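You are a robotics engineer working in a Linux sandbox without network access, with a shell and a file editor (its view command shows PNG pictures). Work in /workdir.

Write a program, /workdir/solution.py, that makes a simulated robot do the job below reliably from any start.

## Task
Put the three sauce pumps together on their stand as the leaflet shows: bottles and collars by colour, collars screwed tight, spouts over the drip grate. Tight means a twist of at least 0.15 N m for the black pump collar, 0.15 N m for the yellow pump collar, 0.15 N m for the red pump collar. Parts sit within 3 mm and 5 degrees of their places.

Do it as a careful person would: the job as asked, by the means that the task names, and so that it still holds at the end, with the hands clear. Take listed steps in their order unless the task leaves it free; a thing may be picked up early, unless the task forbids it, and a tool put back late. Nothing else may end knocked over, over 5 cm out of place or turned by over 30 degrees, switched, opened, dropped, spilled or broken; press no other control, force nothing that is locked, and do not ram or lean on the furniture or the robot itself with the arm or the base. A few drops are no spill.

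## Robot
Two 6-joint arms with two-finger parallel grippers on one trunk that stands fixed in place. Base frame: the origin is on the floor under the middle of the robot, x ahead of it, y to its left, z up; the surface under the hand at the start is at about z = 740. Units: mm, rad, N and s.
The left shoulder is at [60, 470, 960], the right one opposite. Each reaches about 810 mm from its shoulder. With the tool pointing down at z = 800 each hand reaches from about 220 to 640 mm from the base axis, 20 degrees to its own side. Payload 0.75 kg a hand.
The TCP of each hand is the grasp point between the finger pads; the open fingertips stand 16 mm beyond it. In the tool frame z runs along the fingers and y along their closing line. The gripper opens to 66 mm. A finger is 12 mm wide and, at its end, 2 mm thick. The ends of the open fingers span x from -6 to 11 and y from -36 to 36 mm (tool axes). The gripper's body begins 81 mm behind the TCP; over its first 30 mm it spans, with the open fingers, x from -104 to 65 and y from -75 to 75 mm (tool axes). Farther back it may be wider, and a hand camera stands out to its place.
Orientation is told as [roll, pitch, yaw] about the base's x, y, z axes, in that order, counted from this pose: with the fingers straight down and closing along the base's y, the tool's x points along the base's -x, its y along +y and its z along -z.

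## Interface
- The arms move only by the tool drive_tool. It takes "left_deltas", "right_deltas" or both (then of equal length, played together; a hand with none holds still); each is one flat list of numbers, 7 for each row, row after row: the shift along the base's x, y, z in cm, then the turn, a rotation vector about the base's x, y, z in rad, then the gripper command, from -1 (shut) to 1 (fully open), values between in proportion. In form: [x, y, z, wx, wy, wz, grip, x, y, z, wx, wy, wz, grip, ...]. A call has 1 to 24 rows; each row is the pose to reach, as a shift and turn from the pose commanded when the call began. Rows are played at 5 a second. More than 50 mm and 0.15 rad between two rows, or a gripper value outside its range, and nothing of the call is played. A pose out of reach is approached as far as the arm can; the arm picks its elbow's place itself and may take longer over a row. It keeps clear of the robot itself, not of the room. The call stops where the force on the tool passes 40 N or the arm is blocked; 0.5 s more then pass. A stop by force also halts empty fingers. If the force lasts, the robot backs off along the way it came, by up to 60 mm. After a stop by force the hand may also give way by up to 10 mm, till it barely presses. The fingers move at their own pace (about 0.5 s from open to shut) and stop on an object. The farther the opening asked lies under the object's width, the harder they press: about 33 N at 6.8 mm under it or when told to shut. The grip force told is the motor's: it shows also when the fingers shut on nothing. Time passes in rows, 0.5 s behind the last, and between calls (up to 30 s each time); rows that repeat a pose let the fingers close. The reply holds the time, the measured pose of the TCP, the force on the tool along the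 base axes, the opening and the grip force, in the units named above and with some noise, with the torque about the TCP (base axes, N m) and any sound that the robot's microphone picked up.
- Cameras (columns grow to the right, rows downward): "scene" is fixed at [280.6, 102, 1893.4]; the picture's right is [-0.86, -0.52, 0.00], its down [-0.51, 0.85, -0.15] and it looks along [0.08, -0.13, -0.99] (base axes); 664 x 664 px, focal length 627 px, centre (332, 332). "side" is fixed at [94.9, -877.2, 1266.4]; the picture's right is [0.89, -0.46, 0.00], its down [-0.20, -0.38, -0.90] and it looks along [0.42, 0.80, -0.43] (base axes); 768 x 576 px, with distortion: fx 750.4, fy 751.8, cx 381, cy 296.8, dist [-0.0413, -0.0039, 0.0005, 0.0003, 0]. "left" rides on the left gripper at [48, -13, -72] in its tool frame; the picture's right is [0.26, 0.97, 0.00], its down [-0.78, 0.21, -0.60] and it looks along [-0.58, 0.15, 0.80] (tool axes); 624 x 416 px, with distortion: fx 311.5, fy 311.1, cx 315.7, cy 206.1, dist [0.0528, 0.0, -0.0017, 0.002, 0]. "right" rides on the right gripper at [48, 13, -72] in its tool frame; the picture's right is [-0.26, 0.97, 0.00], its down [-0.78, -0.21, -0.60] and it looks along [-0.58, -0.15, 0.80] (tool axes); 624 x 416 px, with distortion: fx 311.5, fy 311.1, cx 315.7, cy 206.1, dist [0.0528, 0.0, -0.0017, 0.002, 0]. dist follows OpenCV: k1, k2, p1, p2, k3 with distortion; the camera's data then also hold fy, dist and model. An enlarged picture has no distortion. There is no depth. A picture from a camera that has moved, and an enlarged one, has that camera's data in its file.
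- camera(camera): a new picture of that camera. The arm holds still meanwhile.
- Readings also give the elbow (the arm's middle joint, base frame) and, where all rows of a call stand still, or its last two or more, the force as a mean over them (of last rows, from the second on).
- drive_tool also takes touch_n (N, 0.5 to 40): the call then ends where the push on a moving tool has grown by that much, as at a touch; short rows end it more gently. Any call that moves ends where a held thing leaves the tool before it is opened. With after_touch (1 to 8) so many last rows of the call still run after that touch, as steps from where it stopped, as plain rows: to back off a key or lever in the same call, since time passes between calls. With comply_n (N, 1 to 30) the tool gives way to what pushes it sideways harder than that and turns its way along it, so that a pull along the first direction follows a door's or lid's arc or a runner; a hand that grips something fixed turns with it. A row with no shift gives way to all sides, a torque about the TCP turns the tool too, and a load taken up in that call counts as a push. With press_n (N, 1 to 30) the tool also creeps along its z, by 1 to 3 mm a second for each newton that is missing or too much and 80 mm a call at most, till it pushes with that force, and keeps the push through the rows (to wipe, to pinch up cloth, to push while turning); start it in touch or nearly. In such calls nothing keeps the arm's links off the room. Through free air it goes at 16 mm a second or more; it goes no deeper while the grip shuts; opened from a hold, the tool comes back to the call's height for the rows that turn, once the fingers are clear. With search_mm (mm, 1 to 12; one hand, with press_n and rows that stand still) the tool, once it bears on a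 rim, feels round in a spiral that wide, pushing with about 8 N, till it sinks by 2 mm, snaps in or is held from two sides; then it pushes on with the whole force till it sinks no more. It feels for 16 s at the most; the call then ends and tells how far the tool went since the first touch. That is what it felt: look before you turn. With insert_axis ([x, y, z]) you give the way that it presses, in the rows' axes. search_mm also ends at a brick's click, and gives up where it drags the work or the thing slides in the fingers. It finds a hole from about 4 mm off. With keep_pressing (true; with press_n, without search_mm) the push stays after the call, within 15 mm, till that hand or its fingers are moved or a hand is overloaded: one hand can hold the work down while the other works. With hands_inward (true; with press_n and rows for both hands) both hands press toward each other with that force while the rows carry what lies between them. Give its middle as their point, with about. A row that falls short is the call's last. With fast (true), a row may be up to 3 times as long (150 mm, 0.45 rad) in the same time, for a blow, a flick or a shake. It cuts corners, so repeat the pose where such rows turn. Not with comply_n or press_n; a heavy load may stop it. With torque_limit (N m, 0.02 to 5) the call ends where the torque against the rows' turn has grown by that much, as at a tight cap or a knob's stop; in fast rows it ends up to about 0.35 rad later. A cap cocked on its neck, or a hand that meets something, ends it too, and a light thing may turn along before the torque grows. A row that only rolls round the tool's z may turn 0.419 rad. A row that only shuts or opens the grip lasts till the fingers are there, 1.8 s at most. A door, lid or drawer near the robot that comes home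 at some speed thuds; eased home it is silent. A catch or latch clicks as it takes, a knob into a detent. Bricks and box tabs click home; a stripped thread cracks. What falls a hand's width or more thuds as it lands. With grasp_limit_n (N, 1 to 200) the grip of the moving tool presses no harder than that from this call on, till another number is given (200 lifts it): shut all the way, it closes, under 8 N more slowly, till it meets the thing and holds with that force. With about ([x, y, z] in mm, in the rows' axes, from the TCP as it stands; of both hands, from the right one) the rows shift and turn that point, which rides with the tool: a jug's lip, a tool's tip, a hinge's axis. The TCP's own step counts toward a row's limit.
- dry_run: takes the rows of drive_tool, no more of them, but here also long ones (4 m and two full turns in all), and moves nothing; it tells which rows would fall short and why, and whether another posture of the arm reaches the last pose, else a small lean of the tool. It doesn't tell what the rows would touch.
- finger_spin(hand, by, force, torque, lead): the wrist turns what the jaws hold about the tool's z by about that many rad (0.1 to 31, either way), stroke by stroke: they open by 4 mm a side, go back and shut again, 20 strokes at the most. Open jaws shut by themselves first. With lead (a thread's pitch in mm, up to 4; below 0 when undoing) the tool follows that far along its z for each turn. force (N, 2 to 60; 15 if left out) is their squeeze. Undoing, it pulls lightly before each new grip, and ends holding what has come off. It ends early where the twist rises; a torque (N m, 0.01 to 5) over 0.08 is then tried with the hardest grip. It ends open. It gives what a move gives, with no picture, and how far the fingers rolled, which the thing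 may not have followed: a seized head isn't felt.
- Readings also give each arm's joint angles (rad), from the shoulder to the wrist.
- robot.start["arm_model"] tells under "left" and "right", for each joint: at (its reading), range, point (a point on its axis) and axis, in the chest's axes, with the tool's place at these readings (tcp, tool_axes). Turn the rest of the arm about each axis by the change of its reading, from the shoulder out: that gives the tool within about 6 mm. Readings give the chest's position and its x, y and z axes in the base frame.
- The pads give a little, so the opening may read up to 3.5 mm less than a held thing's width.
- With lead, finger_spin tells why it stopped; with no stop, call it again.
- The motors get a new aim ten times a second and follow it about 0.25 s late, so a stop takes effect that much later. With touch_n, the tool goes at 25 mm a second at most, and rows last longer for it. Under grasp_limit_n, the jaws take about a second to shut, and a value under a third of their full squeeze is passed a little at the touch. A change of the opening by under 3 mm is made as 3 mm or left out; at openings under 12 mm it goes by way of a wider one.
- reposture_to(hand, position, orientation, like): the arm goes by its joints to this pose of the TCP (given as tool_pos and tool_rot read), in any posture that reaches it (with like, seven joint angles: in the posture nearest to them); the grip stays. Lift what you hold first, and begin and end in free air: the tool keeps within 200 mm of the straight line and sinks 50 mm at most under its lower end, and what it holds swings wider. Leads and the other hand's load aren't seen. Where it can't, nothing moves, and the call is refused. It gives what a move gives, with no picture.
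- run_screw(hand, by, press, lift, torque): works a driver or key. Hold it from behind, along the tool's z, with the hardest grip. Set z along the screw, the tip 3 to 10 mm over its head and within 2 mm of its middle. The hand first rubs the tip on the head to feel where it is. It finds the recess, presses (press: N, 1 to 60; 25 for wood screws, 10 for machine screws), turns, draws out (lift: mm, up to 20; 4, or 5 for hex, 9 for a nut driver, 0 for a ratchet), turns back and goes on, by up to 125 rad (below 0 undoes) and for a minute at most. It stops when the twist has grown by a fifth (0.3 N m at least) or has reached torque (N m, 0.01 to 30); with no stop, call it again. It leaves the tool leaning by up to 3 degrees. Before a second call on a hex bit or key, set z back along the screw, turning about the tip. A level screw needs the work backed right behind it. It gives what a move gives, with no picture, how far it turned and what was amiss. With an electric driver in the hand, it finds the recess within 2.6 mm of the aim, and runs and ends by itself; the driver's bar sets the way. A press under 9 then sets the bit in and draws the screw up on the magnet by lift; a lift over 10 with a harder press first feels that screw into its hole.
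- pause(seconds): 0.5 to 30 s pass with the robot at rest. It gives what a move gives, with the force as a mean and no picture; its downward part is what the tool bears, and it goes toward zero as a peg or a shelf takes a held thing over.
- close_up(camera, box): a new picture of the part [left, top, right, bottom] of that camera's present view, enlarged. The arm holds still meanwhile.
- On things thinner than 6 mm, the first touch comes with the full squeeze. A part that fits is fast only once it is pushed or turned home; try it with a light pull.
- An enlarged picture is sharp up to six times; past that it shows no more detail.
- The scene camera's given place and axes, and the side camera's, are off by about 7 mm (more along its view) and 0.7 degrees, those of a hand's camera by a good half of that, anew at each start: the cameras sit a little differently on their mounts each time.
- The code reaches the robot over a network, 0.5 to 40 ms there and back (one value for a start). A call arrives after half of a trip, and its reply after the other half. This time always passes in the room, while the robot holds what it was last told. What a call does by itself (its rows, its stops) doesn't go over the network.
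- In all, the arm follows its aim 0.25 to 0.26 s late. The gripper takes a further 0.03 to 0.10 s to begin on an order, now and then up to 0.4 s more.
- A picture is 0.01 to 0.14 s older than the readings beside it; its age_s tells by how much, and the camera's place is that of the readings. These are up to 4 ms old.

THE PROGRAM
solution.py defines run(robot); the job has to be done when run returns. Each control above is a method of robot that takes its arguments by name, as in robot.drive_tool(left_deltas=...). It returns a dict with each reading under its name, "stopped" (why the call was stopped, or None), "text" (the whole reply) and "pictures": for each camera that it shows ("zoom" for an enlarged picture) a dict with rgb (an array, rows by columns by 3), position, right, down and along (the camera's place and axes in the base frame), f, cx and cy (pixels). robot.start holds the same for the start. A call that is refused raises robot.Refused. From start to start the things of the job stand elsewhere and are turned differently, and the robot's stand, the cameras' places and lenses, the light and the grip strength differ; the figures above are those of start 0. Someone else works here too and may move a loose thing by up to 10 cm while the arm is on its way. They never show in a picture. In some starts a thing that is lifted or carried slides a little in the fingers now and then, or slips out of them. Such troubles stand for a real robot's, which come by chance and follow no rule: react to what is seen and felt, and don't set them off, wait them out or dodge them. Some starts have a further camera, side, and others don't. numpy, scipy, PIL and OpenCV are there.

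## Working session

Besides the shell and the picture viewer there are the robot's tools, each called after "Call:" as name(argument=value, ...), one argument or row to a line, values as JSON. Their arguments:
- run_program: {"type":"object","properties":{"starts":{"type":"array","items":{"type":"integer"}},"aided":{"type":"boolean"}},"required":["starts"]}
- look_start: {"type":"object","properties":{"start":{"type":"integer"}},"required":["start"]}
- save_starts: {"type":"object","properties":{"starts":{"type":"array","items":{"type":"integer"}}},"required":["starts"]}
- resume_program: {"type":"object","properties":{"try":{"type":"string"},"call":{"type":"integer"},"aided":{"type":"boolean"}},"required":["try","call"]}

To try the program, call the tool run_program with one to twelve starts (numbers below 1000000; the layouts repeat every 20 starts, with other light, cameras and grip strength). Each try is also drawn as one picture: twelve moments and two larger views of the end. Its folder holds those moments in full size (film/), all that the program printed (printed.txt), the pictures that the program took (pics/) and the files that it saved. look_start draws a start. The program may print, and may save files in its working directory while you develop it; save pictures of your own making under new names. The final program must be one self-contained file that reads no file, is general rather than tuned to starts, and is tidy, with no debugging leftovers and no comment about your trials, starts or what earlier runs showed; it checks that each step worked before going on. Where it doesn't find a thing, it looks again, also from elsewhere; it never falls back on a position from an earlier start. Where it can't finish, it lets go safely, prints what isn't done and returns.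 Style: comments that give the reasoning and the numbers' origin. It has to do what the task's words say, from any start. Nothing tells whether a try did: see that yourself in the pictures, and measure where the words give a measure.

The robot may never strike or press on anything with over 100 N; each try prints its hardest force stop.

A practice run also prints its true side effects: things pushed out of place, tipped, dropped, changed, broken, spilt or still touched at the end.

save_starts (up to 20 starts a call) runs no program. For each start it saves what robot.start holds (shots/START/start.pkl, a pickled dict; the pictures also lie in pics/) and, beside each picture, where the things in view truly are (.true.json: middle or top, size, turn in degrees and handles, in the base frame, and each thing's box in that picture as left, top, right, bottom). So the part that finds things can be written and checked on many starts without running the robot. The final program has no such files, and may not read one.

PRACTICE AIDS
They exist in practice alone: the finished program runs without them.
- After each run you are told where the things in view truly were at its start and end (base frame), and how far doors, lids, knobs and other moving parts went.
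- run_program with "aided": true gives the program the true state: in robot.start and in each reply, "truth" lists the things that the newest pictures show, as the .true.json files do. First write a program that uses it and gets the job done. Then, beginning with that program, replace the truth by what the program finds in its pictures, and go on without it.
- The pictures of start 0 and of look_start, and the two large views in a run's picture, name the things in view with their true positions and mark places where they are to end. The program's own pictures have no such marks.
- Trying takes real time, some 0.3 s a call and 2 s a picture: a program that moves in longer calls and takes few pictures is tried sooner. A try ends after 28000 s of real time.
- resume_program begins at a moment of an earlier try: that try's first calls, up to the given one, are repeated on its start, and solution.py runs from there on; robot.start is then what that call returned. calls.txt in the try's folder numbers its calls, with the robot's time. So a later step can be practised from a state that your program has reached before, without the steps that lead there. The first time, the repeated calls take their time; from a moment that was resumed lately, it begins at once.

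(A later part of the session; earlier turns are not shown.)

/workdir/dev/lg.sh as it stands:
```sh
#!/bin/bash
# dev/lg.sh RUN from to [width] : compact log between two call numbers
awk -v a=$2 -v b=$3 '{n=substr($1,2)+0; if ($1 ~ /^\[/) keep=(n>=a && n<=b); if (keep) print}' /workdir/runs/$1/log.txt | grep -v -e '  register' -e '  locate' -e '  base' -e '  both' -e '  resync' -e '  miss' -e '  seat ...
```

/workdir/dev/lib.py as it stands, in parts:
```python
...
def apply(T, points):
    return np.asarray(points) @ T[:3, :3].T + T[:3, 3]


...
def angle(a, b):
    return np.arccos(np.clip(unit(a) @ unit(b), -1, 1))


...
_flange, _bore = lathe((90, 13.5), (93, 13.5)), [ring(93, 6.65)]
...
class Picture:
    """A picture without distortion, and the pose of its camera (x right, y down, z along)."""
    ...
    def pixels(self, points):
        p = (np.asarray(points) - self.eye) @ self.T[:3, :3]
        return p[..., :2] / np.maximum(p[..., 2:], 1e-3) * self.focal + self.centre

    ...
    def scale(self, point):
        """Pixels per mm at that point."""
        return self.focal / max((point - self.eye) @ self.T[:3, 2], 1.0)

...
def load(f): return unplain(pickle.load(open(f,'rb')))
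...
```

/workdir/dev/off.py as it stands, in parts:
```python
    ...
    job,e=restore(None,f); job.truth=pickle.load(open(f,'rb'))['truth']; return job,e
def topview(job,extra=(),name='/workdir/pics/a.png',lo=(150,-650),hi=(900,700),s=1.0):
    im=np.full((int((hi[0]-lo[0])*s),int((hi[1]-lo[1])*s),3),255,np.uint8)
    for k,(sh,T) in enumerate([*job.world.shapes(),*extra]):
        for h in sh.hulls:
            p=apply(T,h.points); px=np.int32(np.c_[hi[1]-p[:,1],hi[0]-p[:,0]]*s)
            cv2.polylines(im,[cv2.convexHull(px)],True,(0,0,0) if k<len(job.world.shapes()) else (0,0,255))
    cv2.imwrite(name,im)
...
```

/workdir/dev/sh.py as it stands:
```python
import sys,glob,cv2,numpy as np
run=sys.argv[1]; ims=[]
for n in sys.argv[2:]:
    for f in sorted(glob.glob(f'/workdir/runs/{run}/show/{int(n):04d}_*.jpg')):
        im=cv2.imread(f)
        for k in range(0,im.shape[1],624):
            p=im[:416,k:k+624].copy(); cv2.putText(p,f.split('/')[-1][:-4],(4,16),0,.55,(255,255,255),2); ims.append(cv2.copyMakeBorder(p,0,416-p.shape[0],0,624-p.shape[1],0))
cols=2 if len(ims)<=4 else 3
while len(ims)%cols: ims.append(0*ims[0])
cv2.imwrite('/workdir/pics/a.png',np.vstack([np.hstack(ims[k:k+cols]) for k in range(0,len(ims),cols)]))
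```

```bash
cd /workdir; cat dev/ins.py | head -40; python3 dev/ins.py 053_start104 053_start105 053_start106 053_start108 053_start111 053_start114 053_start103 | cut -c1-420
```

```text
import sys,re,glob
for run in sys.argv[1:]:
  for f in sorted(glob.glob(f'/workdir/runs/{run}*/log.txt')):
    out=[];cur=None;t0=0
    for l in open(f):
        m=re.match(r'\[(\d+) t(\d+) c\d+\]\s+(\S+)(.*)',l)
        if not m: continue
        n,t,k,rest=m.groups()
        if k=='take': out.append('\n  %s@%s'%(' '.join(rest.split(' cost')[0].split()),n))
        elif k=='down': out.append('d'+rest.split()[0])
        elif k=='rub': out.append('r'+rest.split()[0])
        elif k=='depth': out.append('D'+rest.strip())
        elif k=='TROUBLE': out.append('!'+rest.split('[')[0].replace(' fit_part','')[:40])
        elif k=='check' and 'spout' in rest: out.append('S'+rest.split()[3])
        elif k=='check': out.append('c'+re.search(r'-?\d\.\d+',rest).group())
        elif k=='CHECKPOINT' and '-' in rest: out.append('OK t'+t)
    print('==',f.split('/')[-2],' '.join(out))
== 053_start104 
  stand left@49 
  gutter left@85 c0.6 OK t190 
  grate left@136 c0.56 OK t245 
  black bottle left@186 d0.2 D28.1 c0.59 OK t360 
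  yellow bottle left@252 d-0.5 D28.6 c0.63 OK t424 
  red bottle left@307 d-0.5 D28.4 c0.62 OK t482 
  barrel right@357 d74.2 D2.1 d71.6 D6.4 D75.7 c0.81 OK t604 
  barrel right@452 
  barrel right@492 
  barrel right@531 
  barrel right@572 
  barrel right@612 
  barrel right@653 
  barrel right@694 
  barrel right@734 ! the barrel cannot be brought to its pla 
  barrel right@791 
  barrel right@832 
  barrel right@871 
  barrel right@912 
  barrel right@953 
  barrel right@992 
  barrel right@1032 
  barrel right@1074 ! the barrel cannot be brought to its pla 
  barrel right@1131 
  barrel right@1173 
  barrel right@1213 
  barrel right@1253 
  barrel right@1294 
  barrel right@1335 
  barrel right@1375 
  barrel right@1415 ! the barrel cannot be brought to its pla 
  barrel right@1472 d-0.9 D59.2 c0.77 OK t1936 
  barrel right@1526 
  barrel left@1570 d-0.5 D61.5 c0.82 OK t2067 
  spring left@1621 d0.6 D10.2 c0.36 OK t2156 
  spring right@1675 d0.7 D5.1 c0.02 OK t2238 
  spring right@1725 d0.0 D5.9 c0.07 OK t2304 
  black collar left@1768 d10.5 r7.1 r2.4 c0.57 c0.51 c0.58 c0.55 c0.55 OK t2462 
  yellow collar left@1882 d7.7 r3.3 c0.61 c0.62 c0.66 c0.64 c0.65 OK t2609 
  red collar left@1990 d9.3 r7.1 r4.8 r3.2 c0.61 c0.63 c0.61 c0.6 c0.66 OK t2773 
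  head left@2107 d10.2 D-1.4 d0.4 D9.3 c0.62 S-99.4 S-0.4 OK t2904 
  head right@2193 d1.2 D14.4 c0.7 S140.0 S-77.6 S-2.4 S-0.5 OK t3083 ! the head is not where it was seen  
  head right@2327 
  head right@2369 d16.4 D-1.7 d17.1 D-1.8 d17.0 D-2.1 d17.3 D-2.1 d16.8 D-2.3 d-0.3 D16.1 c0.67 S59.4 S3.3 S-0.5 OK t3404 S-1.6 S-3.4 S-0.5 S-3.4 S0.7 OK t3434 S-2.0 S0.7 S-0.1
== 053_start105 
  gutter left@49 c0.52 OK t154 
  grate left@97 c0.61 OK t226 
  spring right@150 
  stand right@191 
  black bottle left@226 d0.6 D27.0 c0.64 OK t404 
  yellow bottle left@280 d0.2 D27.7 c0.55 OK t502 
  red bottle left@340 d0.4 D27.5 c0.54 OK t596 
  barrel right@400 d4.1 D55.0 c0.85 OK t650 
  barrel right@449 d12.7 D55.5 c0.74 OK t715 
  barrel right@499 
  barrel right@538 d1.5 D67.4 c0.77 OK t836 
  spring right@591 d1.2 D4.7 c-0.02 OK t922 
  spring right@644 d8.5 D-0.8 d9.3 D-0.1 d8.9 D0.1 d8.4 D0.3 d1.3 D8.3 c0.59 OK t1055 
  spring right@773 d1.4 D8.8 c0.39 OK t1148 
  black collar left@822 d9.9 r1.9 c0.61 c0.66 c0.58 c0.57 c0.66 OK t1294 
  yellow collar left@928 d10.6 r2.9 c0.65 c0.68 c0.64 c0.59 c0.64 OK t1435 
  red collar left@1034 d8.0 r2.3 c0.64 c0.66 c0.69 c0.68 c0.66 OK t1586 
  head right@1133 d3.6 D16.3 c0.8 S-118.1 S-0.4 OK t1699 
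  head right@1205 d2.6 D14.8 c0.57 S-89.3 S-0.1 OK t1811 
  head right@1279 d1.8 D19.8 c0.59 S1.2 OK t1891 S-0.4 S-0.4 S1.2
== 053_start106 
  stand left@46 
  gutter left@80 c0.55 OK t177 
  grate left@124 c0.57 OK t229 
  black bottle left@170 d25.3 D2.4 d24.4 D4.5 D27.9 c0.54 OK t303 
  yellow bottle left@247 d0.2 D27.3 c0.5 OK t364 
  red bottle left@303 d-0.4 D26.4 c0.55 OK t433 
  barrel right@358 d0.4 D64.8 c0.76 OK t500 
  barrel right@412 
  barrel right@451 d0.1 D69.1 c0.76 OK t624 
  barrel right@500 
  barrel right@543 d-0.4 D63.4 c0.73 OK t741 
  spring right@596 d0.4 D9.9 c0.35 OK t832 
  spring right@647 d6.0 D0.4 ! the right arm cannot go straight to  ! the spring cannot be put in as it is he ! the spring cannot be put in as it is he 
  spring right@746 d-0.5 D8.8 c0.4 OK t1012 
  spring right@797 d8.0 D-0.6 d8.4 D0.0 d0.3 D7.1 c0.1 OK t1124 
  black collar left@885 d7.8 r2.7 c0.62 c0.63 c0.58 c0.58 c0.6 OK t1272 
  yellow collar left@990 d3.3 c0.63 c0.69 c0.68 c0.68 c0.67 OK t1404 
  red collar left@1083 d1.9 c0.63 c0.62 c0.69 c0.67 c0.66 OK t1539 
  head right@1179 d22.8 D-0.7 d22.7 D-1.6 d24.0 D-2.3 d22.4 D-1.2 d22.9 D-1.2 d6.0 D16.3 c0.68 S23.4 S0.9 OK t1686 
  head right@1322 d0.5 D20.4 c0.71 S-57.9 S0.1 OK t1798 
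  head right@1392 d0.1 D3.8 D7.3 c0.63 S-21.5 S-0.8 OK t1946 S-2.7 S-0.4 S-0.8 S-2.7 S-0.4 OK t1974 S-0.3 S-0.4 S-0.8
== 053_start108 
  gutter left@50 c0.55 OK t148 
  grate left@99 c0.55 ! the grate is not down in its place  ! no hand can take the grate as it lies  
  grate left@197 c0.6 OK t365 
  stand left@240 
  black bottle left@277 d25.3 D2.4 d0.1 D28.1 c0.61 OK t492 
  yellow bottle left@354 d-0.2 D25.4 c0.51 OK t610 
  red bottle left@424 d13.3 D14.1 c0.57 OK t702 
  barrel right@479 d0.2 D67.2 c0.81 OK t794 
  barrel right@536 
  barrel right@586 d0.7 D66.6 c0.69 OK t930 
  barrel right@636 
  barrel right@677 d-0.3 D64.3 c0.7 OK t1046 
  spring right@727 d7.0 D-1.2 d-0.0 D5.8 c-0.0 OK t1130 
  spring right@795 d3.5 D3.6 c0.35 OK t1201 
  spring right@843 d8.3 D-0.6 d10.4 D-0.7 d10.4 D-1.0 d8.7 D-0.3 d-1.0 D7.2 c0.41 OK t1342 
  black collar left@972 d0.9 c0.58 c0.54 c0.5 c0.52 c0.58 OK t1491 
  yellow collar left@1073 d5.4 r1.4 c0.57 c0.63 c0.59 c0.58 c0.65 OK t1629 
  red collar left@1173 d10.0 r7.2 r1.9 c0.6 c0.6 c0.62 c0.6 ! the fingers slipped off the collar  c0.55 c0.59 OK t1829 
  head right@1318 d1.3 D19.3 c0.76 S-101.5 S-2.5 S0.0 OK t1966 ! the head is not where it was seen  
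  head right@1430 d-1.1 D22.5 c0.78 S-118.2 S-1.0 OK t2119 ! the head is not where it was seen  
  head right@1529 d0.5 D21.0 c0.5 S-118.7 S1.3 OK t2287 S-0.6 S-0.5 S1.3
== 053_start111 
  gutter left@49 c0.49 OK t150 
  grate left@99 c0.62 ! the grate is not down in its place  
  grate right@165 c0.51 OK t314 
  spring right@217 
  stand right@253 
  black bottle left@288 d25.8 D2.4 d26.2 D2.0 d27.2 D1.1 d28.3 D0.5 d25.6 D2.7 d26.2 D2.3 d-0.0 D28.4 c0.61 OK t551 
  yellow bottle left@452 d25.8 D2.4 d25.6 D2.3 d27.4 D0.6 d26.9 D1.4 d25.8 D2.3 d5.6 D23.1 c0.55 OK t670 
  red bottle left@590 d27.5 D1.0 d27.5 D1.0 d32.3 D0.2 d26.4 D1.7 d29.6 D0.7 d1.1 D27.4 c0.58 OK t777 
  barrel right@725 d2.1 D65.8 c0.75 OK t865 
  barrel right@791 ! the fingers are held back 5 mm before t 
  barrel right@824 d2.6 D56.3 c0.77 OK t1009 
  barrel right@882 d8.0 D79.5 c0.6 OK t1070 
  spring right@941 d4.7 D5.1 c0.15 OK t1156 
  spring right@989 d7.0 D3.9 c0.42 OK t1214 
  spring right@1037 d18.8 D-2.4 d7.6 D7.0 c0.37 OK t1290 
  black collar left@1102 d9.7 r6.7 r5.5 r1.6 c0.61 c0.59 c0.48 c0.45 ! the fingers slipped off the collar  c0.55 c0.57 OK t1492 
  yellow collar left@1253 d7.5 r2.5 c0.61 c0.6 c0.59 c0.59 c0.67 OK t1628 
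  red collar left@1354 d2.1 c0.66 c0.67 c0.68 c0.62 c0.6 OK t1773 
  head right@1450 d-0.5 D21.0 c0.76 S-79.5 S-0.1 OK t1893 
  head right@1525 d22.1 D-1.2 d-0.5 D21.2 c0.57 S-22.0 S0.8 OK t2005 
  head right@1608 d20.2 D0.4 d20.8 D-0.6 d0.4 D20.5 c0.73 S-101.5 S-0.6 OK t2165 S1.9 S-0.3 S-0.6
== 053_start114 
  stand right@46 
  stand right@78 
  gutter left@110 c0.63 OK t220 
  grate left@160 c0.56 OK t279 
  black bottle left@212 ! stopped in row 1 (left hand): the held  
  black bottle left@249 
  black bottle right@291 d23.2 D4.6 D4.5 d24.5 D4.4 D4.5 d26.0 D2.4 d25.4 D2.1 d24.3 D5.4 D6.5 d27.7 D1.9 d25.3 D2.6 d26.6 D1.7 ! the black bottle does not go in  d28.3 D-0.2 d29.4 D-0.6 d29.0 D-0.7 d28.7 D0.5 d28.3 D1.1 d25.8 D1.6 d25.6 D1.4 d25.7 D2.3 ! the black bottle does not go in  
  black bottle right@733 d20.0 D8.4 D28.5 c0.69 OK t885 
  yellow bottle left@791 d0.4 D26.4 c0.53 OK t978 
  red bottle left@857 d-1.0 D27.8 c0.63 OK t1061 
  barrel right@913 d-0.1 D55.1 c0.75 OK t1123 
  barrel right@961 d2.1 D68.1 c0.79 OK t1198 
  barrel right@1016 ! the barrel is not where it was seen  
  barrel right@1078 d2.1 D65.6 c0.75 OK t1359 
  spring right@1132 d5.1 D5.0 c0.33 OK t1434 
  spring right@1181 d3.7 D2.9 d4.3 D5.6 c0.33 OK t1521 
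  spring right@1254 d10.5 D0.1 d10.2 D1.4 d10.6 D0.5 d10.7 D1.6 d9.1 D0.5 d9.8 D0.3 d8.7 D0.1 d7.5 D2.9 ! the spring does not go in  d10.0 D-3.1 d9.8 D-3.5 d11.3 D-3.2 d4.4 D-1.9 d10.0 D-4.5 d10.0 D-1.4 d9.9 D-4.4 d5.2 D-2.0 ! the spring does not go in  ! the spring cannot be put in as it is he 
  spring right@1631 d5.1 D8.9 c0.55 OK t1918 
  black collar left@1685 
  black collar left@1725 
  black collar left@1769 
  black collar left@1819 
  black collar left@1860 
  black collar left@1904 
  black collar left@1945 
  black collar left@1986 ! the collar cannot be brought to its pla 
  black collar left@2046 
  black collar left@2091 
  black collar left@2135 
  black collar left@2178 
  black collar left@2216 
  black collar left@2262 
  black collar right@2309 d7.1 r2.2 c0.62 ! the collar cannot be brought to its pla c0.6 c0.61 c0.58 c0.58 OK t3158 
  yellow collar left@2424 d6.8 r1.9 c0.63 c0.72 c0.65 c0.63 c0.54 OK t3316 
  red collar left@2537 d5.9 r1.8 c0.6 c0.71 c0.62 c0.62 c0.64 OK t3473 ! the head is not where it was seen  ! the head is not where it was seen  ! the head is not where it was seen  
  head right@2708 d21.8 D-0.7 d22.2 D-0.9 d21.5 D-0.6 d21.8 D-0.6 d21.2 D-0.2 d22.0 D-1.8 d23.5 D-0.8 d21.4 D-0.7 ! the head does not go in  d20.8 D-0.4 d22.3 D0.1 d22.8 D-0.1 d22.8 D-1.2 d22.2 D-1.2 d22.2 D-0.9 d22.6 D-0.8 d21.9 D-0.4 ! the head does not go in  d23.0 D-1.5 d22.8 D-1.1 d22.8 D-1.0 d4.2 D14.7 c0.8 S42.1 S2.8 S0.9 OK t3988 
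  head right@3122 d18.2 D-3.0 d18.0 D-2.8 d4.0 D11.9 c0.69 S62.8 S-0.2 OK t4249 
  head right@3257 d20.2 D0.1 d0.8 D21.3 c0.5 S62.0 S-1.4 OK t4354 S-2.9 S0.9 S-1.4 S-2.9 S0.1 OK t4382 S0.2 S1.0 S-1.2
== 053_start103 
  gutter left@49 c0.58 OK t149 
  grate left@98 c0.63 OK t203 
  head right@144 
  stand right@185 
  black bottle left@222 d-1.2 D27.9 c0.58 OK t475 
  yellow bottle left@293 d-2.0 D27.0 c0.51 OK t611 
  red bottle left@364 d20.8 D5.0 D4.1 d1.1 D27.7 c0.52 OK t703 
  barrel right@452 ! the fingers shut to 23.0 mm on the barr 
  barrel right@488 d26.9 D41.7 D69.0 c0.67 OK t841 
  barrel right@551 d-2.2 D65.4 c0.74 OK t913 
  barrel right@607 
  barrel right@650 d1.5 D70.7 c0.62 OK t1049 
  spring right@703 d9.0 D-0.2 d16.1 D-1.9 ! the right arm cannot go straight to  ! the spring cannot be put in as it is he ! the spring cannot be put in as it is he ! no hand can take the spring as it lies  
  spring right@842 d6.7 D3.0 d5.3 D3.7 c0.06 OK t1306 
  spring right@910 ! the spring is not in the fingers as it  d3.6 D10.2 c0.43 OK t1398 ! no hand can take the spring as it lies  ! no hand can take the spring as it lies  ! no hand can take the spring as it lies  ! no hand can take the spring as it lies  
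  spring right@1070 
  spring right@1112 d2.7 D5.7 c0.49 ! the spring is not down in its place  
  spring left@1193 d1.6 D4.8 c0.31 OK t1838 
  black collar left@1248 d7.1 r3.2 c0.62 c0.6 c0.58 c0.57 c0.64 OK t1981 
  yellow collar left@1349 d7.9 r7.7 r8.4 r10.3 r10.2 r10.5 r7.4 D1.3 d7.7 r7.5 r8.3 r8.5 r8.0 r7.9 r7.9 D0.8 d7.7 r8.0 r8.9 r7.9 r8.0 r8.0 r8.0 D1.4 d8.0 r8.2 r8.5 r7.8 r7.7 r8.2 r7.7 D2.1 d9.0 r7.6 r7.9 r7.8 r7.7 r7.7 r7.9 D2.3 d7.6 r7.4 r7.8 r7.7 r7.6 r7.3 r7.1 D2.5 d7.5 r7.2 r7.4 r7.5 r7.2 r7.6 r7.0 D2.4 d7.7 r7.7 r7.5 r7.2 r7.7 r7.6 r7.5 D2.0 ! the yellow collar does not go in  d9.8 r7.6 r7.7 r7.6 r8.1 r7.8 r7.4 
  yellow collar left@2811 d10.0 r7.7 r7.7 r8.0 r7.9 r7.7 r7.9 D2.7 d7.8 r7.7 r7.5 r7.6 r7.8 r7.2 r7.5 D2.6 d7.6 r7.5 r7.7 r7.8 r7.2 r7.6 r7.5 D2.6 d9.4 r8.2 r8.1 r8.7 r8.2 r8.3 r8.5 D1.9 d9.1 r8.9 r9.1 r9.1 r9.0 r9.5 r9.1 D2.3 d8.5 r8.4 r8.6 r8.5 r8.5 r8.5 r8.0 D2.2 d8.6 r8.5 r8.3 r8.4 r8.6 r8.0 r8.6 D2.1 d9.1 r8.8 r9.1 r8.6 r8.7 r9.0 r9.0 D2.1 ! the yellow collar does not go in  d7.7 r7.6 r7.7 r8.0 r7.9 r7.9 r7.4 D3
  red collar left@4136 d8.5 r4.5 c0.63 c0.61 c0.59 c0.58 c0.57 OK t5080 
  head right@4235 d4.2 D15.0 c0.79 S-118.7 S-1.4 OK t5202 ! the head is not where it was seen  
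  head right@4333 ! the fingers are held back 18 mm before  
  head right@4364 d8.6 D-1.3 d8.7 D-1.8 d8.7 D-2.1 d9.7 D-2.5 d9.8 D-2.8 d10.5 D-3.1 d10.2 D-3.7 d10.8 D-4.0 ! the head does not go in  
  head right@4587 
  head right@4628 
  head right@4668 
  head right@4708 
  head right@4752 
  head right@4793 
  head right@4834 
  head right@4876 ! the head cannot be brought to its place 
  head right@4939 
  head right@4984 ! the head is not where it was seen  
  head right@5052 d8.2 D8.3 c0.2 ! the head has not stayed where it was pu ! the head is not where it was seen 
```

```bash
cd /workdir; cat > dev/b1.py <<'E'
from off import *
import re
ims=[]
sel=[('101',[620,716,718,763,783]),('103',[698,813,838,902,904,962,964,990,1065]),('105',[637,765]),('108',[721,785,787,833,835]),('111',[983,1028,1030,1095]),('112',[649,712,733]),('114',[1244,1680]),('115',[676,768,770,820,841])]
for s,ns in sel:
    for n in ns:
        f=glob.glob(f'/workdir/runs/053_start{s}/show/{n:04d}_bore.pkl')[0]
        d=pickle.load(open(f,'rb')); b,fo,c,T,bl=d['pics'][0]; P=Picture(cv2.imdecode(b,1),fo,c,T); M=d['shapes'][0][1]; mouth=apply(M,Z*93)
        u=P.pixels(mouth); k=P.scale(mouth)*10
        im=cv2.warpAffine(P.rgb,np.array([[100/k,0,100-u[0]*100/k],[0,100/k,100-u[1]*100/k]]),(200,200),flags=cv2.INTER_CUBIC)
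        im=np.uint8(255*(im/255)**.7); cv2.putText(im,f'{s}/{n} {angle(P.eye-mouth,Z):.2f} {k/10:.1f}',(2,14),0,.45,(0,255,0),1); ims.append(im)
while len(ims)%9: ims.append(0*ims[0])
cv2.imwrite('/workdir/pics/a.png',np.vstack([np.hstack(ims[k:k+9]) for k in range(0,len(ims),9)])[:,:,::-1])
E
python3 dev/b1.py
```

```text
(no output)
```

View /workdir/pics/a.png

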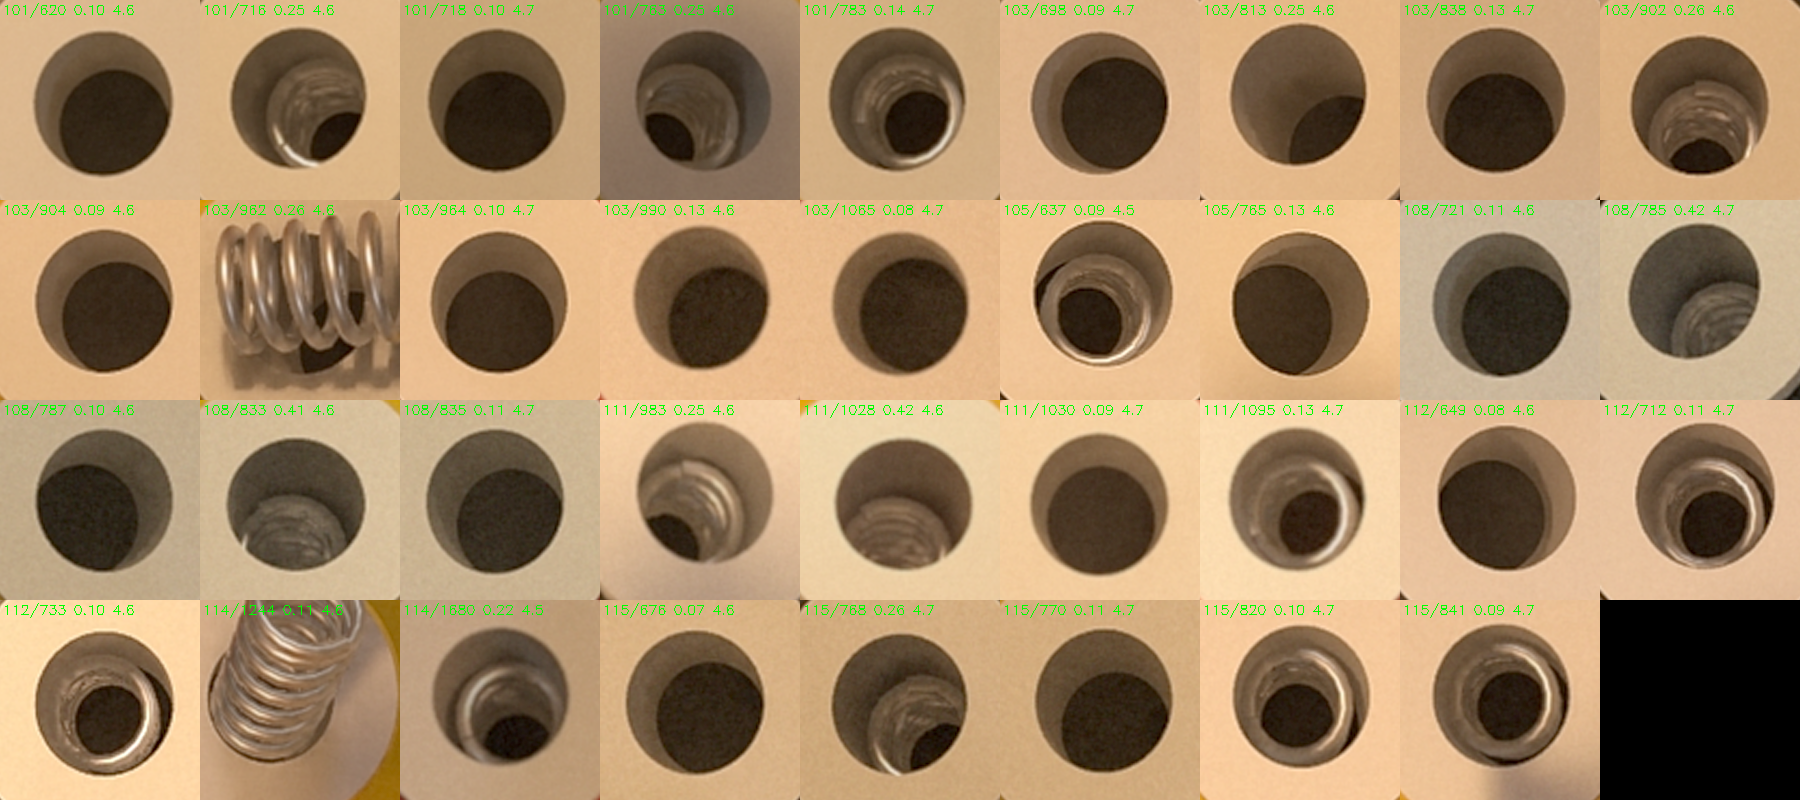

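```bash
cd /workdir; dev/lg.sh 053_start104 440 620 190 | grep -v -e identify -e '  tie' | cut -c1-190 | head -34; echo; dev/lg.sh 053_start114 1680 1830 190 | grep -v -e identify -e '  tie' -e survey | head -24
```

```text
[440] sight barrel to seat [ 0.68 -0.96 -14.3 -0.79 -0.61 -0.17] TRUE [([-85.9, 29.6, 75.0], -4.0, 0)]
[440] depth 75.7
[440] CHECKPOINT in 440
[446] check barrel 0.81 [ 0.19 -0.76 0.44 0.21 0.51 -0. ] TRUE [([-85.8, 28.6, 64.0], -4.0, 0)]
[446] CHECKPOINT barrel-black 446
[446] empty False
[446] plans [('right', 1.24), None]
[452] look barrel right 2 0.46 [ 664.66 -245.82 751.1 ] [-0.69 -0.71 0.1 ] [ -1.9 0.59 -5.87 -48.37 -49.7 7.27]
[452] tie [-0.38 5.95 5.95] 0.02 [-3.55 1.12 -1.73]
[452] take barrel right cost 2.38 tool [ 651.05 -259.85 765.97] [ 0.24 0.25 -0.94] grasp [ 0. 12.83 67.44] 40.0 0.0
[454] recheck barrel 0.57 [ 1.01 1.19 2.71 -0.28 0.28 0.07]
[461] width 18.6 of 20.0
[487] survey stand:0.66 rack:0.75 board:0.47 black collar:0.7 yellow collar:0.72 red collar:0.77 barrel:0.61 barrel:0.59 head:0.55 head:0.42 head:0.31 spring:0.91 spring:0.89 spring:0.82
[487] empty False
[487] plans [('right', 0.99), None]
[492] look barrel right 2 0.37 [ 489.72 -431.37 743.44] [ 0.99 -0.11 0.06] [ -1.67 0.85 -7.27 109.81 -11.97 6.67]
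[492] tie [2.68 5.11 7.63] 0.14 [-3.55 1.12 -1.73]
[492] take barrel right cost 1.59 tool [ 519.41 -434.52 758.91] [-0.18 0.02 -0.98] grasp [ 0. 13.79 77.17] 40.0 0.0
[495] recheck barrel 0.53 [-1.89 0.11 2.44 -0.05 -0.48 -0.03]
[501] width 18.4 of 20.0
[526] survey stand:0.66 rack:0.75 board:0.47 black collar:0.7 yellow collar:0.72 red collar:0.77 barrel:0.61 barrel:0.59 head:0.55 head:0.42 head:0.31 spring:0.91 spring:0.89 spring:0.82
[526] empty False
[526] plans [('right', 1.0), None]
[531] look barrel right 2 0.35 [ 491.83 -430.97 743.31] [ 0.99 -0.11 0.06] [ -0.89 0.81 -7.8 88.89 -10.07 5.4 ]
[531] tie [3.01 4.92 7.77] 0.16 [-3.55 1.12 -1.73]
[531] take barrel right cost 1.6 tool [ 521.53 -434.16 758.77] [-0.18 0.02 -0.98] grasp [ 0. 13.79 77.17] 40.0 0.0
[534] recheck barrel 0.5 [-2.76 0.06 2.45 -0.06 -0.58 -0.04]
[541] width 18.8 of 20.0
[566] survey stand:0.66 rack:0.75 board:0.47 black collar:0.7 yellow collar:0.72 red collar:0.77 barrel:0.61 barrel:0.59 head:0.55 head:0.42 head:0.31 spring:0.91 spring:0.89 spring:0.82
[566] empty False
[566] plans [('right', 0.99), None]
[572] look barrel right 2 0.35 [ 492.45 -430.93 743.01] [ 0.99 -0.09 0.07] [-1.81 1.11 -8.16 86.98 -8.04 5.73]
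[572] tie [4.56 5.36 7.61] 0.08 [-3.55 1.12 -1.73]
[572] take barrel right cost 1.59 tool [ 522.05 -433.48 758.77] [-0.17 0.01 -0.98] grasp [ 0. 13.79 77.17] 40.0 0.0

[1680] coils red 0.22 [0.42 0.7 0.97]
[1680] CHECKPOINT spring-red 1680
[1680] empty False
[1680] plans [None]
[1685] look black collar left 2 0.48 [567.73 109.17 764.84] [ 0.01 -0.44 0.9 ] [ 1.37 1.59 5.77 1.92 -41.41 81.19]
[1685] tie [-0.91 -1.7 -5.85] 0.7 [6.05 0.1 2.96]
[1685] take black collar left cost -0.21 tool [565.83 108.9 768.33] [ 0.12 -0.22 -0.97] grasp [-0.96 5.45 19.71] 57.2 0.0
[1687] recheck black collar 0.71 [ 1.41 -1.94 2.63 -0.35 -0.27 -0.13]
[1693] width 36.4 of 37.2
[1719] empty False
[1719] plans [None]
[1725] look black collar left 2 0.51 [485.56 187.24 762.68] [-0. -0. 1.] [ 0.32 0.45 2.18 1.16 -1.02 5.61]
[1725] tie [ 0.26 5.93 -2.67] 0.11 [ 5.14 -1.61 0.62]
[1725] take black collar left cost -0.97 tool [486.97 185.81 771.68] [ 0. 0. -1.] grasp [ 1.53 1.29 21. ] 57.2 0.0
[1728] recheck black collar 0.64 [ 1.58 0.18 -2.66 0.56 1.13 0. ]
[1739] width 36.4 of 37.2
[1763] empty False
[1763] plans [None]
[1769] look black collar left 2 0.51 [484.69 184.55 762.99] [0. 0. 1.] [ 0.09 0.77 2.49 1.21 -0.94 6.33]
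[1769] tie [ 0.68 5.78 -2.99] 0.17 [ 5.14 -1.61 0.62]
[1769] take black collar left cost -0.96 tool [486.11 183.14 771.99] [-0. -0. -1.] grasp [ 1.53 1.29 21. ] 57.2 0.0
[1772] recheck black collar 0.66 [ 1.75 0.02 -3.16 0.79 1.27 -0. ]
[1785] width 36.7 of 37.2
[1813] empty False
```

```bash
cd /workdir; dev/lg.sh 053_start100 40 300 170 | grep -v -e identify -e '  tie' -e survey -e observer -e CHECKP -e '  width' | head -48
```

```text
[43] look stand left 1 0.75 [533.92 10.76 759.68] [-0. 0. 1.] [-0.2 0.4 -0.35 -0.07 -0.04 0.07]
[43] tie [0.12 3.1 0.51] 0.08 [0. 0. 0.]
[47] look stand right 1 0.82 [534.77 11.38 761.47] [-0. -0. 1.] [ 0.65 1.14 1.45 0.02 -0.02 -0.1 ]
[47] tie [0. 0. 0.] 0.0 [0. 0. 0.]
[47] empty False
[47] plans [('left', 0.29)]
[52] look gutter left 2 0.34 [429.68 347.58 757.97] [-0. -0. 1.] [-2. 0.46 1.13 0.04 -0.01 0.07]
[52] tie [ 1.95 1.89 -1.05] -0.0 [0. 0. 0.]
[52] take gutter left cost 0.3 tool [429.77 341.38 773.51] [-0. 0.34 -0.94] grasp [ 6.15 0. 24.06] 56 0.0
[54] recheck gutter 0.45 [ 0.12 -0.2 -0.09 -0.01 -0.19 -0.01]
[61] width 35.1 of 36
[70] sight gutter to seat [ -2.65 18.25 -20.8 -0.34 -0.41 -0.16] TRUE [([-0.3, -41.0, 36.0], 0.0, 1)]
[75] sight gutter to seat [ -2.95 -2.08 -19.73 2.22 2.51 0.16] TRUE [([-19.3, -41.3, 36.0], 0.0, 2)]
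[80] hook [ 0.77 -1.5 -9.37 -0.36 -0.26 0. ]
[89] slid [ 0.86 -4.77 -3.62 2.64 -0.17 -0.01] 35.9
[96] check gutter 0.46 [ 0.43 -1.04 2.78 -0.16 -0.99 -0.87] TRUE [([-22.3, -42.4, 17.0], 0.0, 1)]
[96] empty False
[96] plans [('left', 0.29)]
[101] look grate left 2 0.71 [352.01 301.56 759.87] [ 0. -0. 1.] [ 0.91 -0.65 1.12 -0.08 0.28 0.06]
[101] tie [-4.27 2.48 -1.33] -0.02 [ 0.97 -0.99 0.08]
[101] take grate left cost 0.27 tool [351.86 295.92 772.02] [ 0.01 0.34 -0.94] grasp [-5.64 0. 22.65] 30 0.0
[104] recheck grate 0.56 [ 0.45 -0.05 -0.03 0.36 -2.61 -0.03]
[111] width 9.0 of 10
[118] sight grate to seat [ -1.2 -2.02 -23.66 0.05 1.82 0.21] TRUE [([-1.3, -42.0, 52.0], 179.0, 0)]
[122] sight grate to seat [ -1.63 -1.04 -20.94 -0.13 0.17 -0.19] TRUE [([-1.3, -41.0, 49.0], 180.0, 1)]
[125] hook [ 0.09 -0.14 -11.91 0.1 -0.03 0.11]
[136] slid [-0.08 -4.78 -5.5 3.55 -0.02 0.06] 9.8
[143] check grate 0.58 [ 1.49 5.72 1.93 -2.26 -1.03 0.01] TRUE [([-6.3, -41.1, 30.0], 180.0, 2)]
[143] TROUBLE fit_part the grate is not down in its place ['fit_part', 'advance', 'insert', 'put_in', 'check']
[159] empty False
[159] plans [('left', 0.66)]
[165] look grate left 2 0.37 [463.97 17.34 770.73] [-0.02 0.04 1. ] [ 0.53 0.09 0.3 -0. -0.04 -0.32]
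[165] tie [0. 0. 0.] 0.0 [ 0.39 -0.94 0.13]
[165] take grate left cost 0.67 tool [463.84 23.46 782.65] [ 0.01 -0.38 -0.93] grasp [-5.64 0. 22.65] 30 0.0
[168] recheck grate 0.43 [-0.38 0.21 1.72 -0.29 -0.81 0.38]
[175] width 9.0 of 10
[181] sight grate to seat [ -0.73 -0.41 -21.27 -0.61 1.28 0.27] TRUE [([0.8, -43.0, 50.0], 179.0, 1)]
[183] sight grate to seat [ -0.62 0.11 -21.28 -0.49 1.11 0.31] TRUE [([0.8, -43.0, 50.0], 179.0, 1)]
[190] hook [ -0.85 0.35 -13.49 -0.11 0.26 -0.14]
[198] slid [-0.14 -4.37 -5.41 3.37 0.07 -0.16] 9.8
[205] check grate 0.59 [ 1.55 5.42 1.76 -2.23 -1.28 0.05] TRUE [([-6.3, -41.1, 30.0], 180.0, 2)]
[205] TROUBLE fit_part the grate is not down in its place ['fit_part', 'advance', 'insert', 'put_in', 'check']
[221] empty False
[221] plans [('left', 0.75)]
[227] look grate left 2 0.35 [478.94 23.07 755.39] [-0.83 0.01 -0.56] [ 23.92 6.4 1.55 -0.5 -122.4 2.3 ]
[227] tie [0. 0. 0.] 0.0 [ 0.39 -0.86 0.14]
[227] TROUBLE fit_part no hand can take the grate as it lies ['fit_part', 'advance', 'fetch', 'regrasp', 'hindrance']
[243] empty False
```

```bash
cd /workdir; python3 dev/sh.py 053_start100 70 75 96; grep -e "locate gutter" runs/053_start100/log.txt | head -4 | cut -c1-150
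```

```text
[70 t132 c42]   locate gutter [0.48 0.38 0.4  0.31] [ -1.73 -17.25  -2.25   0.55   0.91   0.06]
[75 t136 c43]   locate gutter [0.45 0.4  0.3  0.31] [ 0.71 -0.65  1.11 -0.21 -1.49  0.06]
[75 t136 c44]   locate gutter [0.51 0.36 0.48 0.33] [ 0.99  2.23 -0.23 -2.08 -2.19 -0.16]
[96 t156 c45]   locate gutter [0.35 0.5  0.26 0.46] [ 0.43 -1.04  2.78 -0.16 -0.99 -0.87]
```

View /workdir/pics/a.png

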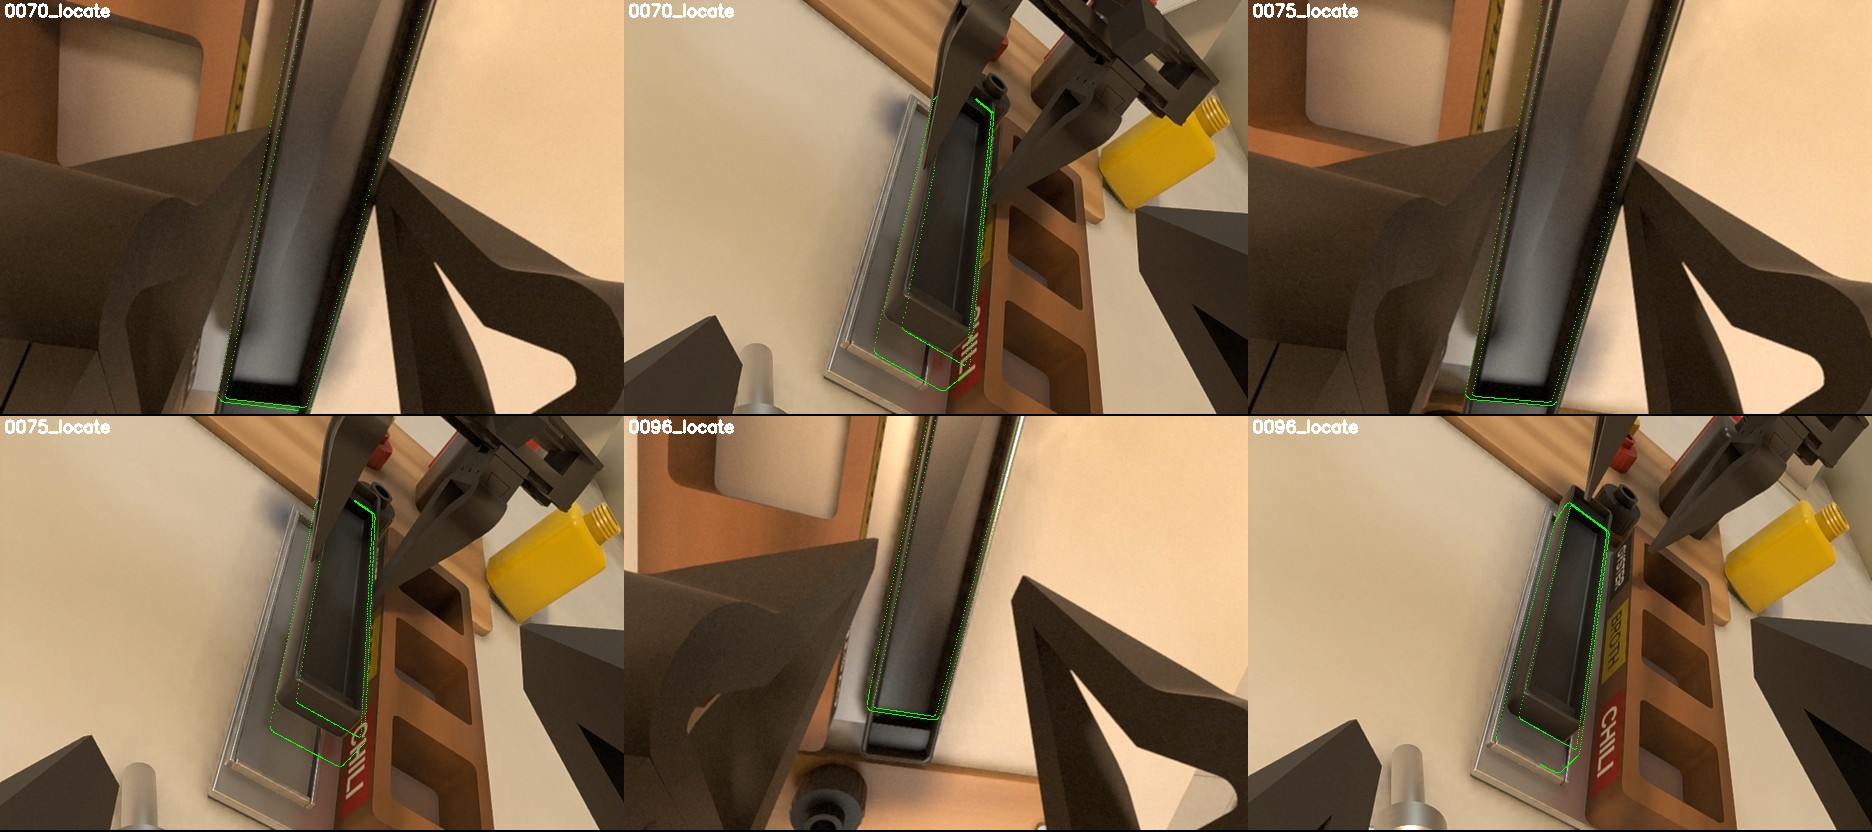

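```bash
cd /workdir; dev/lg.sh 053_start100 300 900 150 | grep -e take -e check -e slid -e TROUBLE -e "sight" | grep -v recheck | cut -c1-140 | sed -e 's/TRUE//' -e "s/\['fit_part.*//" | tail -42; for r in runs/05[23]_start*; do echo $r $(grep -A1 -E "check (gutter|grate)" $r/log.txt | grep -v recheck| grep -E "seated|check" | sed -E 's/.*check (gu|gr).*TRUE \[\(\[([^]]*)\].*/\1[\2]/; s/.*seated (.*)/\1;/' | tr -d '\n' | tr -d ',' | cut -c1-150); done | sed 's/runs.05._start//'
```

```text
[312] check grate 0.54 [-1.18 1.26 1.76 -2.11 -0.8 0.56]  [([-2.2, -44.0, 30.0], 180.0, 2)]
[312] TROUBLE fit_part the grate is not down in its place 
[336] take grate left cost 1.99 tool [460.62 16.45 782.55] [ 0.01 -0.38 -0.93] grasp [-1.88 0. 24.02] 30 0.0
[354] sight grate to seat [ -0.55 1.81 -21.83 0.44 1.58 -0.03]  [([2.8, -43.0, 51.0], 180.0, 0)]
[357] sight grate to seat [ -0.65 -0.64 -21.72 0.13 0.41 0.1 ]  [([-0.3, -42.0, 50.0], 180.0, 1)]
[371] slid [ 0.49 5.01 -5.76 -3.57 0. 0.07] 9.8
[378] check grate 0.57 [-1.77 -4.41 1.63 -2.58 -0.42 -0.15]  [([4.8, -44.9, 30.0], 180.0, 3)]
[378] TROUBLE fit_part the grate is not down in its place 
[402] take gutter right cost 1.24 tool [459.47 -0.23 776.09] [ 0. 0.34 -0.94] grasp [ 2.4 0. 25.43] 50 0.0
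[416] TROUBLE fit_part the gutter cannot be put in as it is held 
[419] TROUBLE fit_part the gutter cannot be put in as it is held 
[436] TROUBLE fit_part the gutter cannot be put in as it is held 
[482] take gutter right cost 4.24 tool [ 658.49 -514.27 765.51] [ 0.34 -0.04 -0.94] grasp [-2.4 0. 25.43] 56 0.0
[500] sight gutter to seat [ -3.43 -0.73 -24.89 -0.55 5.81 -1.28]  [([-0.3, -42.0, 39.0], 1.0, 1)]
[504] sight gutter to seat [ 0.63 3.35 -19.86 0.62 -4.3 -0.18]  [([3.8, -43.9, 35.0], -1.0, 5)]
[514] slid [-0.85 -2.05 -2.6 3.35 -0.33 0.09] 35.9
[521] check gutter 0.51 [ 0.32 0.57 1.59 -0.32 -4.36 -0.06]  [([-0.2, -43.0, 14.0], 0.0, 0)]
[521] TROUBLE fit_part the gutter is not down in its place 
[546] take gutter right cost 1.83 tool [460.32 -9.68 772.81] [ 0. 0.34 -0.94] grasp [ 6.15 0. 24.06] 50 0.0
[559] TROUBLE fit_part stopped in row 1 (right hand): the force on the tool passed its limit at 40 N (the readings are from after the stop);
[586] take gutter right cost 2.52 tool [460.49 -6.05 772.72] [ 0. 0.34 -0.94] grasp [ 6.15 0. 24.06] 50 0.0
[592] TROUBLE fit_part stopped in row 1 (right hand): the force on the tool passed its limit at 40 N (the readings are from after the stop);
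[615] TROUBLE fit_part no hand can take the gutter as it lies 
[645] take grate left cost 2.22 tool [460.49 1.85 783.9 ] [ 0.3 -0.07 -0.95] grasp [ 0. -0.64 27.48] 44.0 0.0
[682] take grate left cost 1.4 tool [347.33 -12.43 762.85] [-0. -0.34 -0.94] grasp [-1.88 0. 24.02] 30 0.0
[701] sight grate to seat [ -0.21 -2.57 -24.99 0.6 1.66 -0.13]  [([-1.3, -41.0, 51.0], 180.0, 1)]
[704] sight grate to seat [ 0.67 -2.07 -16.56 -0.46 0.19 -0.16]  [([-1.2, -43.0, 44.0], 180.0, 1)]
[716] slid [-0.88 5.41 -5.32 -3.33 0.18 -0.09] 9.8
[723] check grate 0.63 [-1.44 -5.19 2.65 -1.56 -1.39 0.07]  [([4.8, -43.9, 31.0], 180.0, 2)]
[723] TROUBLE fit_part the grate is not down in its place 
[746] take grate right cost 1.24 tool [460.82 0.88 782.54] [ 0.03 0.32 -0.95] grasp [ 5.64 0. 22.65] 30 0.0
[767] sight grate to seat [ -2.25 -1.05 -29.97 -0.03 2.75 -0.44]  [([-1.3, -41.0, 59.0], 180.0, 1)]
[772] sight grate to seat [ -1.87 -1.46 -20.81 -0.25 -0.47 0.07]  [([-1.3, -41.0, 49.0], 180.0, 2)]
[787] slid [ 1.31 5. -4.71 -3.25 -0.13 0.07] 9.8
[794] check grate 0.58 [-0.62 -4.89 2.43 -1.54 -0.89 0.19]  [([4.8, -43.9, 31.0], 180.0, 2)]
[794] TROUBLE fit_part the grate is not down in its place 
[822] take grate left cost 2.84 tool [459.22 14.62 782.36] [ 0.01 -0.52 -0.85] grasp [-7.23 0. 21.53] 30 0.0
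[836] sight grate to seat [ -1.82 -0.53 -18.19 -0.66 3.29 -0.07]  [([-0.3, -42.0, 47.0], 180.0, 1)]
[841] sight grate to seat [ -2.06 -0.39 -22. 0.24 -0.07 -0.03]  [([-0.3, -41.0, 50.0], 180.0, 2)]
[859] slid [-1.48 -5.19 -5.03 3.49 -0.09 -0. ] 9.8
[866] check grate 0.55 [ 5.23 4.99 6.64 -0.29 0.06 -0.52]  [([-7.4, -37.1, 33.0], 180.0, 0)]
[866] TROUBLE fit_part the grate is not down in its place 
82 gu[0.7 -44.1 14.0]0.7 1.0;gr[-1.2 -44.6 30.0]4.3 1.4;
89 gu[-0.0 -52.0 18.0]5.2 2.6;gu[-1.0 -44.0 14.0]0.3 0.4;gr[1.0 -43.0 27.0]1.9 1.4;
90 gu[1.0 -43.3 14.0]0.9 1.0;gr[1.6 -44.1 27.0]-0.1 1.7;
93 gu[-1.2 -44.0 14.0]2.8 1.4;gr[-1.2 -44.0 27.0]2.3 2.1;
96 gu[2.5 -43.2 17.0]4.6 1.1;gr[-0.9 -40.8 27.0]-0.7 2.7;
98 gu[30.4 -42.5 17.0]2.6 0.9;gr[1.3 -41.4 30.0]7.2 1.4;gr[3.5 -41.1 30.0]6.6 3.2;gr[2.5 -40.8 30.0]6.7 2.1;gr[-3.8 -40.8 30.0]4.9 5.3;gr[1.3 -41.4 30.0]
100 gu[-22.3 -42.4 17.0]3.4 1.1;gr[-6.3 -41.1 30.0]6.4 6.1;gr[-6.3 -41.1 30.0]6.2 5.8;gr[-2.2 -44.0 30.0]5.9 1.9;gr[4.8 -44.9 30.0]6.5 4.6;gu[-0.2 -43.0 1
101 gu[1.1 -44.0 14.0]0.5 1.2;gr[2.1 -44.0 27.0]1.5 2.0;
103 gu[-0.0 -42.0 14.0]-0.0 0.2;gr[-2.0 -41.0 27.0]-0.3 2.1;
104 gu[-0.3 -42.2 14.0]0.9 1.2;gr[-2.4 -41.4 27.0]0.2 2.1;
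105 gu[4.7 -41.9 17.0]-2.2 1.0;gr[-1.3 -42.0 27.0]-0.4 1.7;
106 gu[-1.5 -42.4 14.0]0.1 1.3;gr[-2.4 -42.1 27.0]-0.1 1.8;
107 gu[1.3 -44.0 14.0]0.6 1.7;gr[-0.9 -43.9 27.0]-0.2 1.5;
108 gu[1.4 -44.2 14.0]0.1 1.4;gr[-5.9 -42.0 31.0]6.2 5.8;gr[-0.8 -42.4 27.0]0.1 1.3;
111 gu[-0.0 -42.0 14.0]-0.4 0.6;gr[-2.0 -45.0 31.0]5.7 3.6;gr[2.0 -45.0 27.0]0.1 2.3;
112 gu[-0.5 -42.7 14.0]0.1 1.5;gr[-1.8 -43.4 27.0]0.0 1.3;
114 gu[-0.3 -42.0 14.0]0.7 1.2;gr[2.4 -43.0 27.0]0.3 1.4;
115 gu[-1.0 -44.0 14.0]1.6 0.9;gr[-2.0 -43.0 27.0]0.6 1.3;
```

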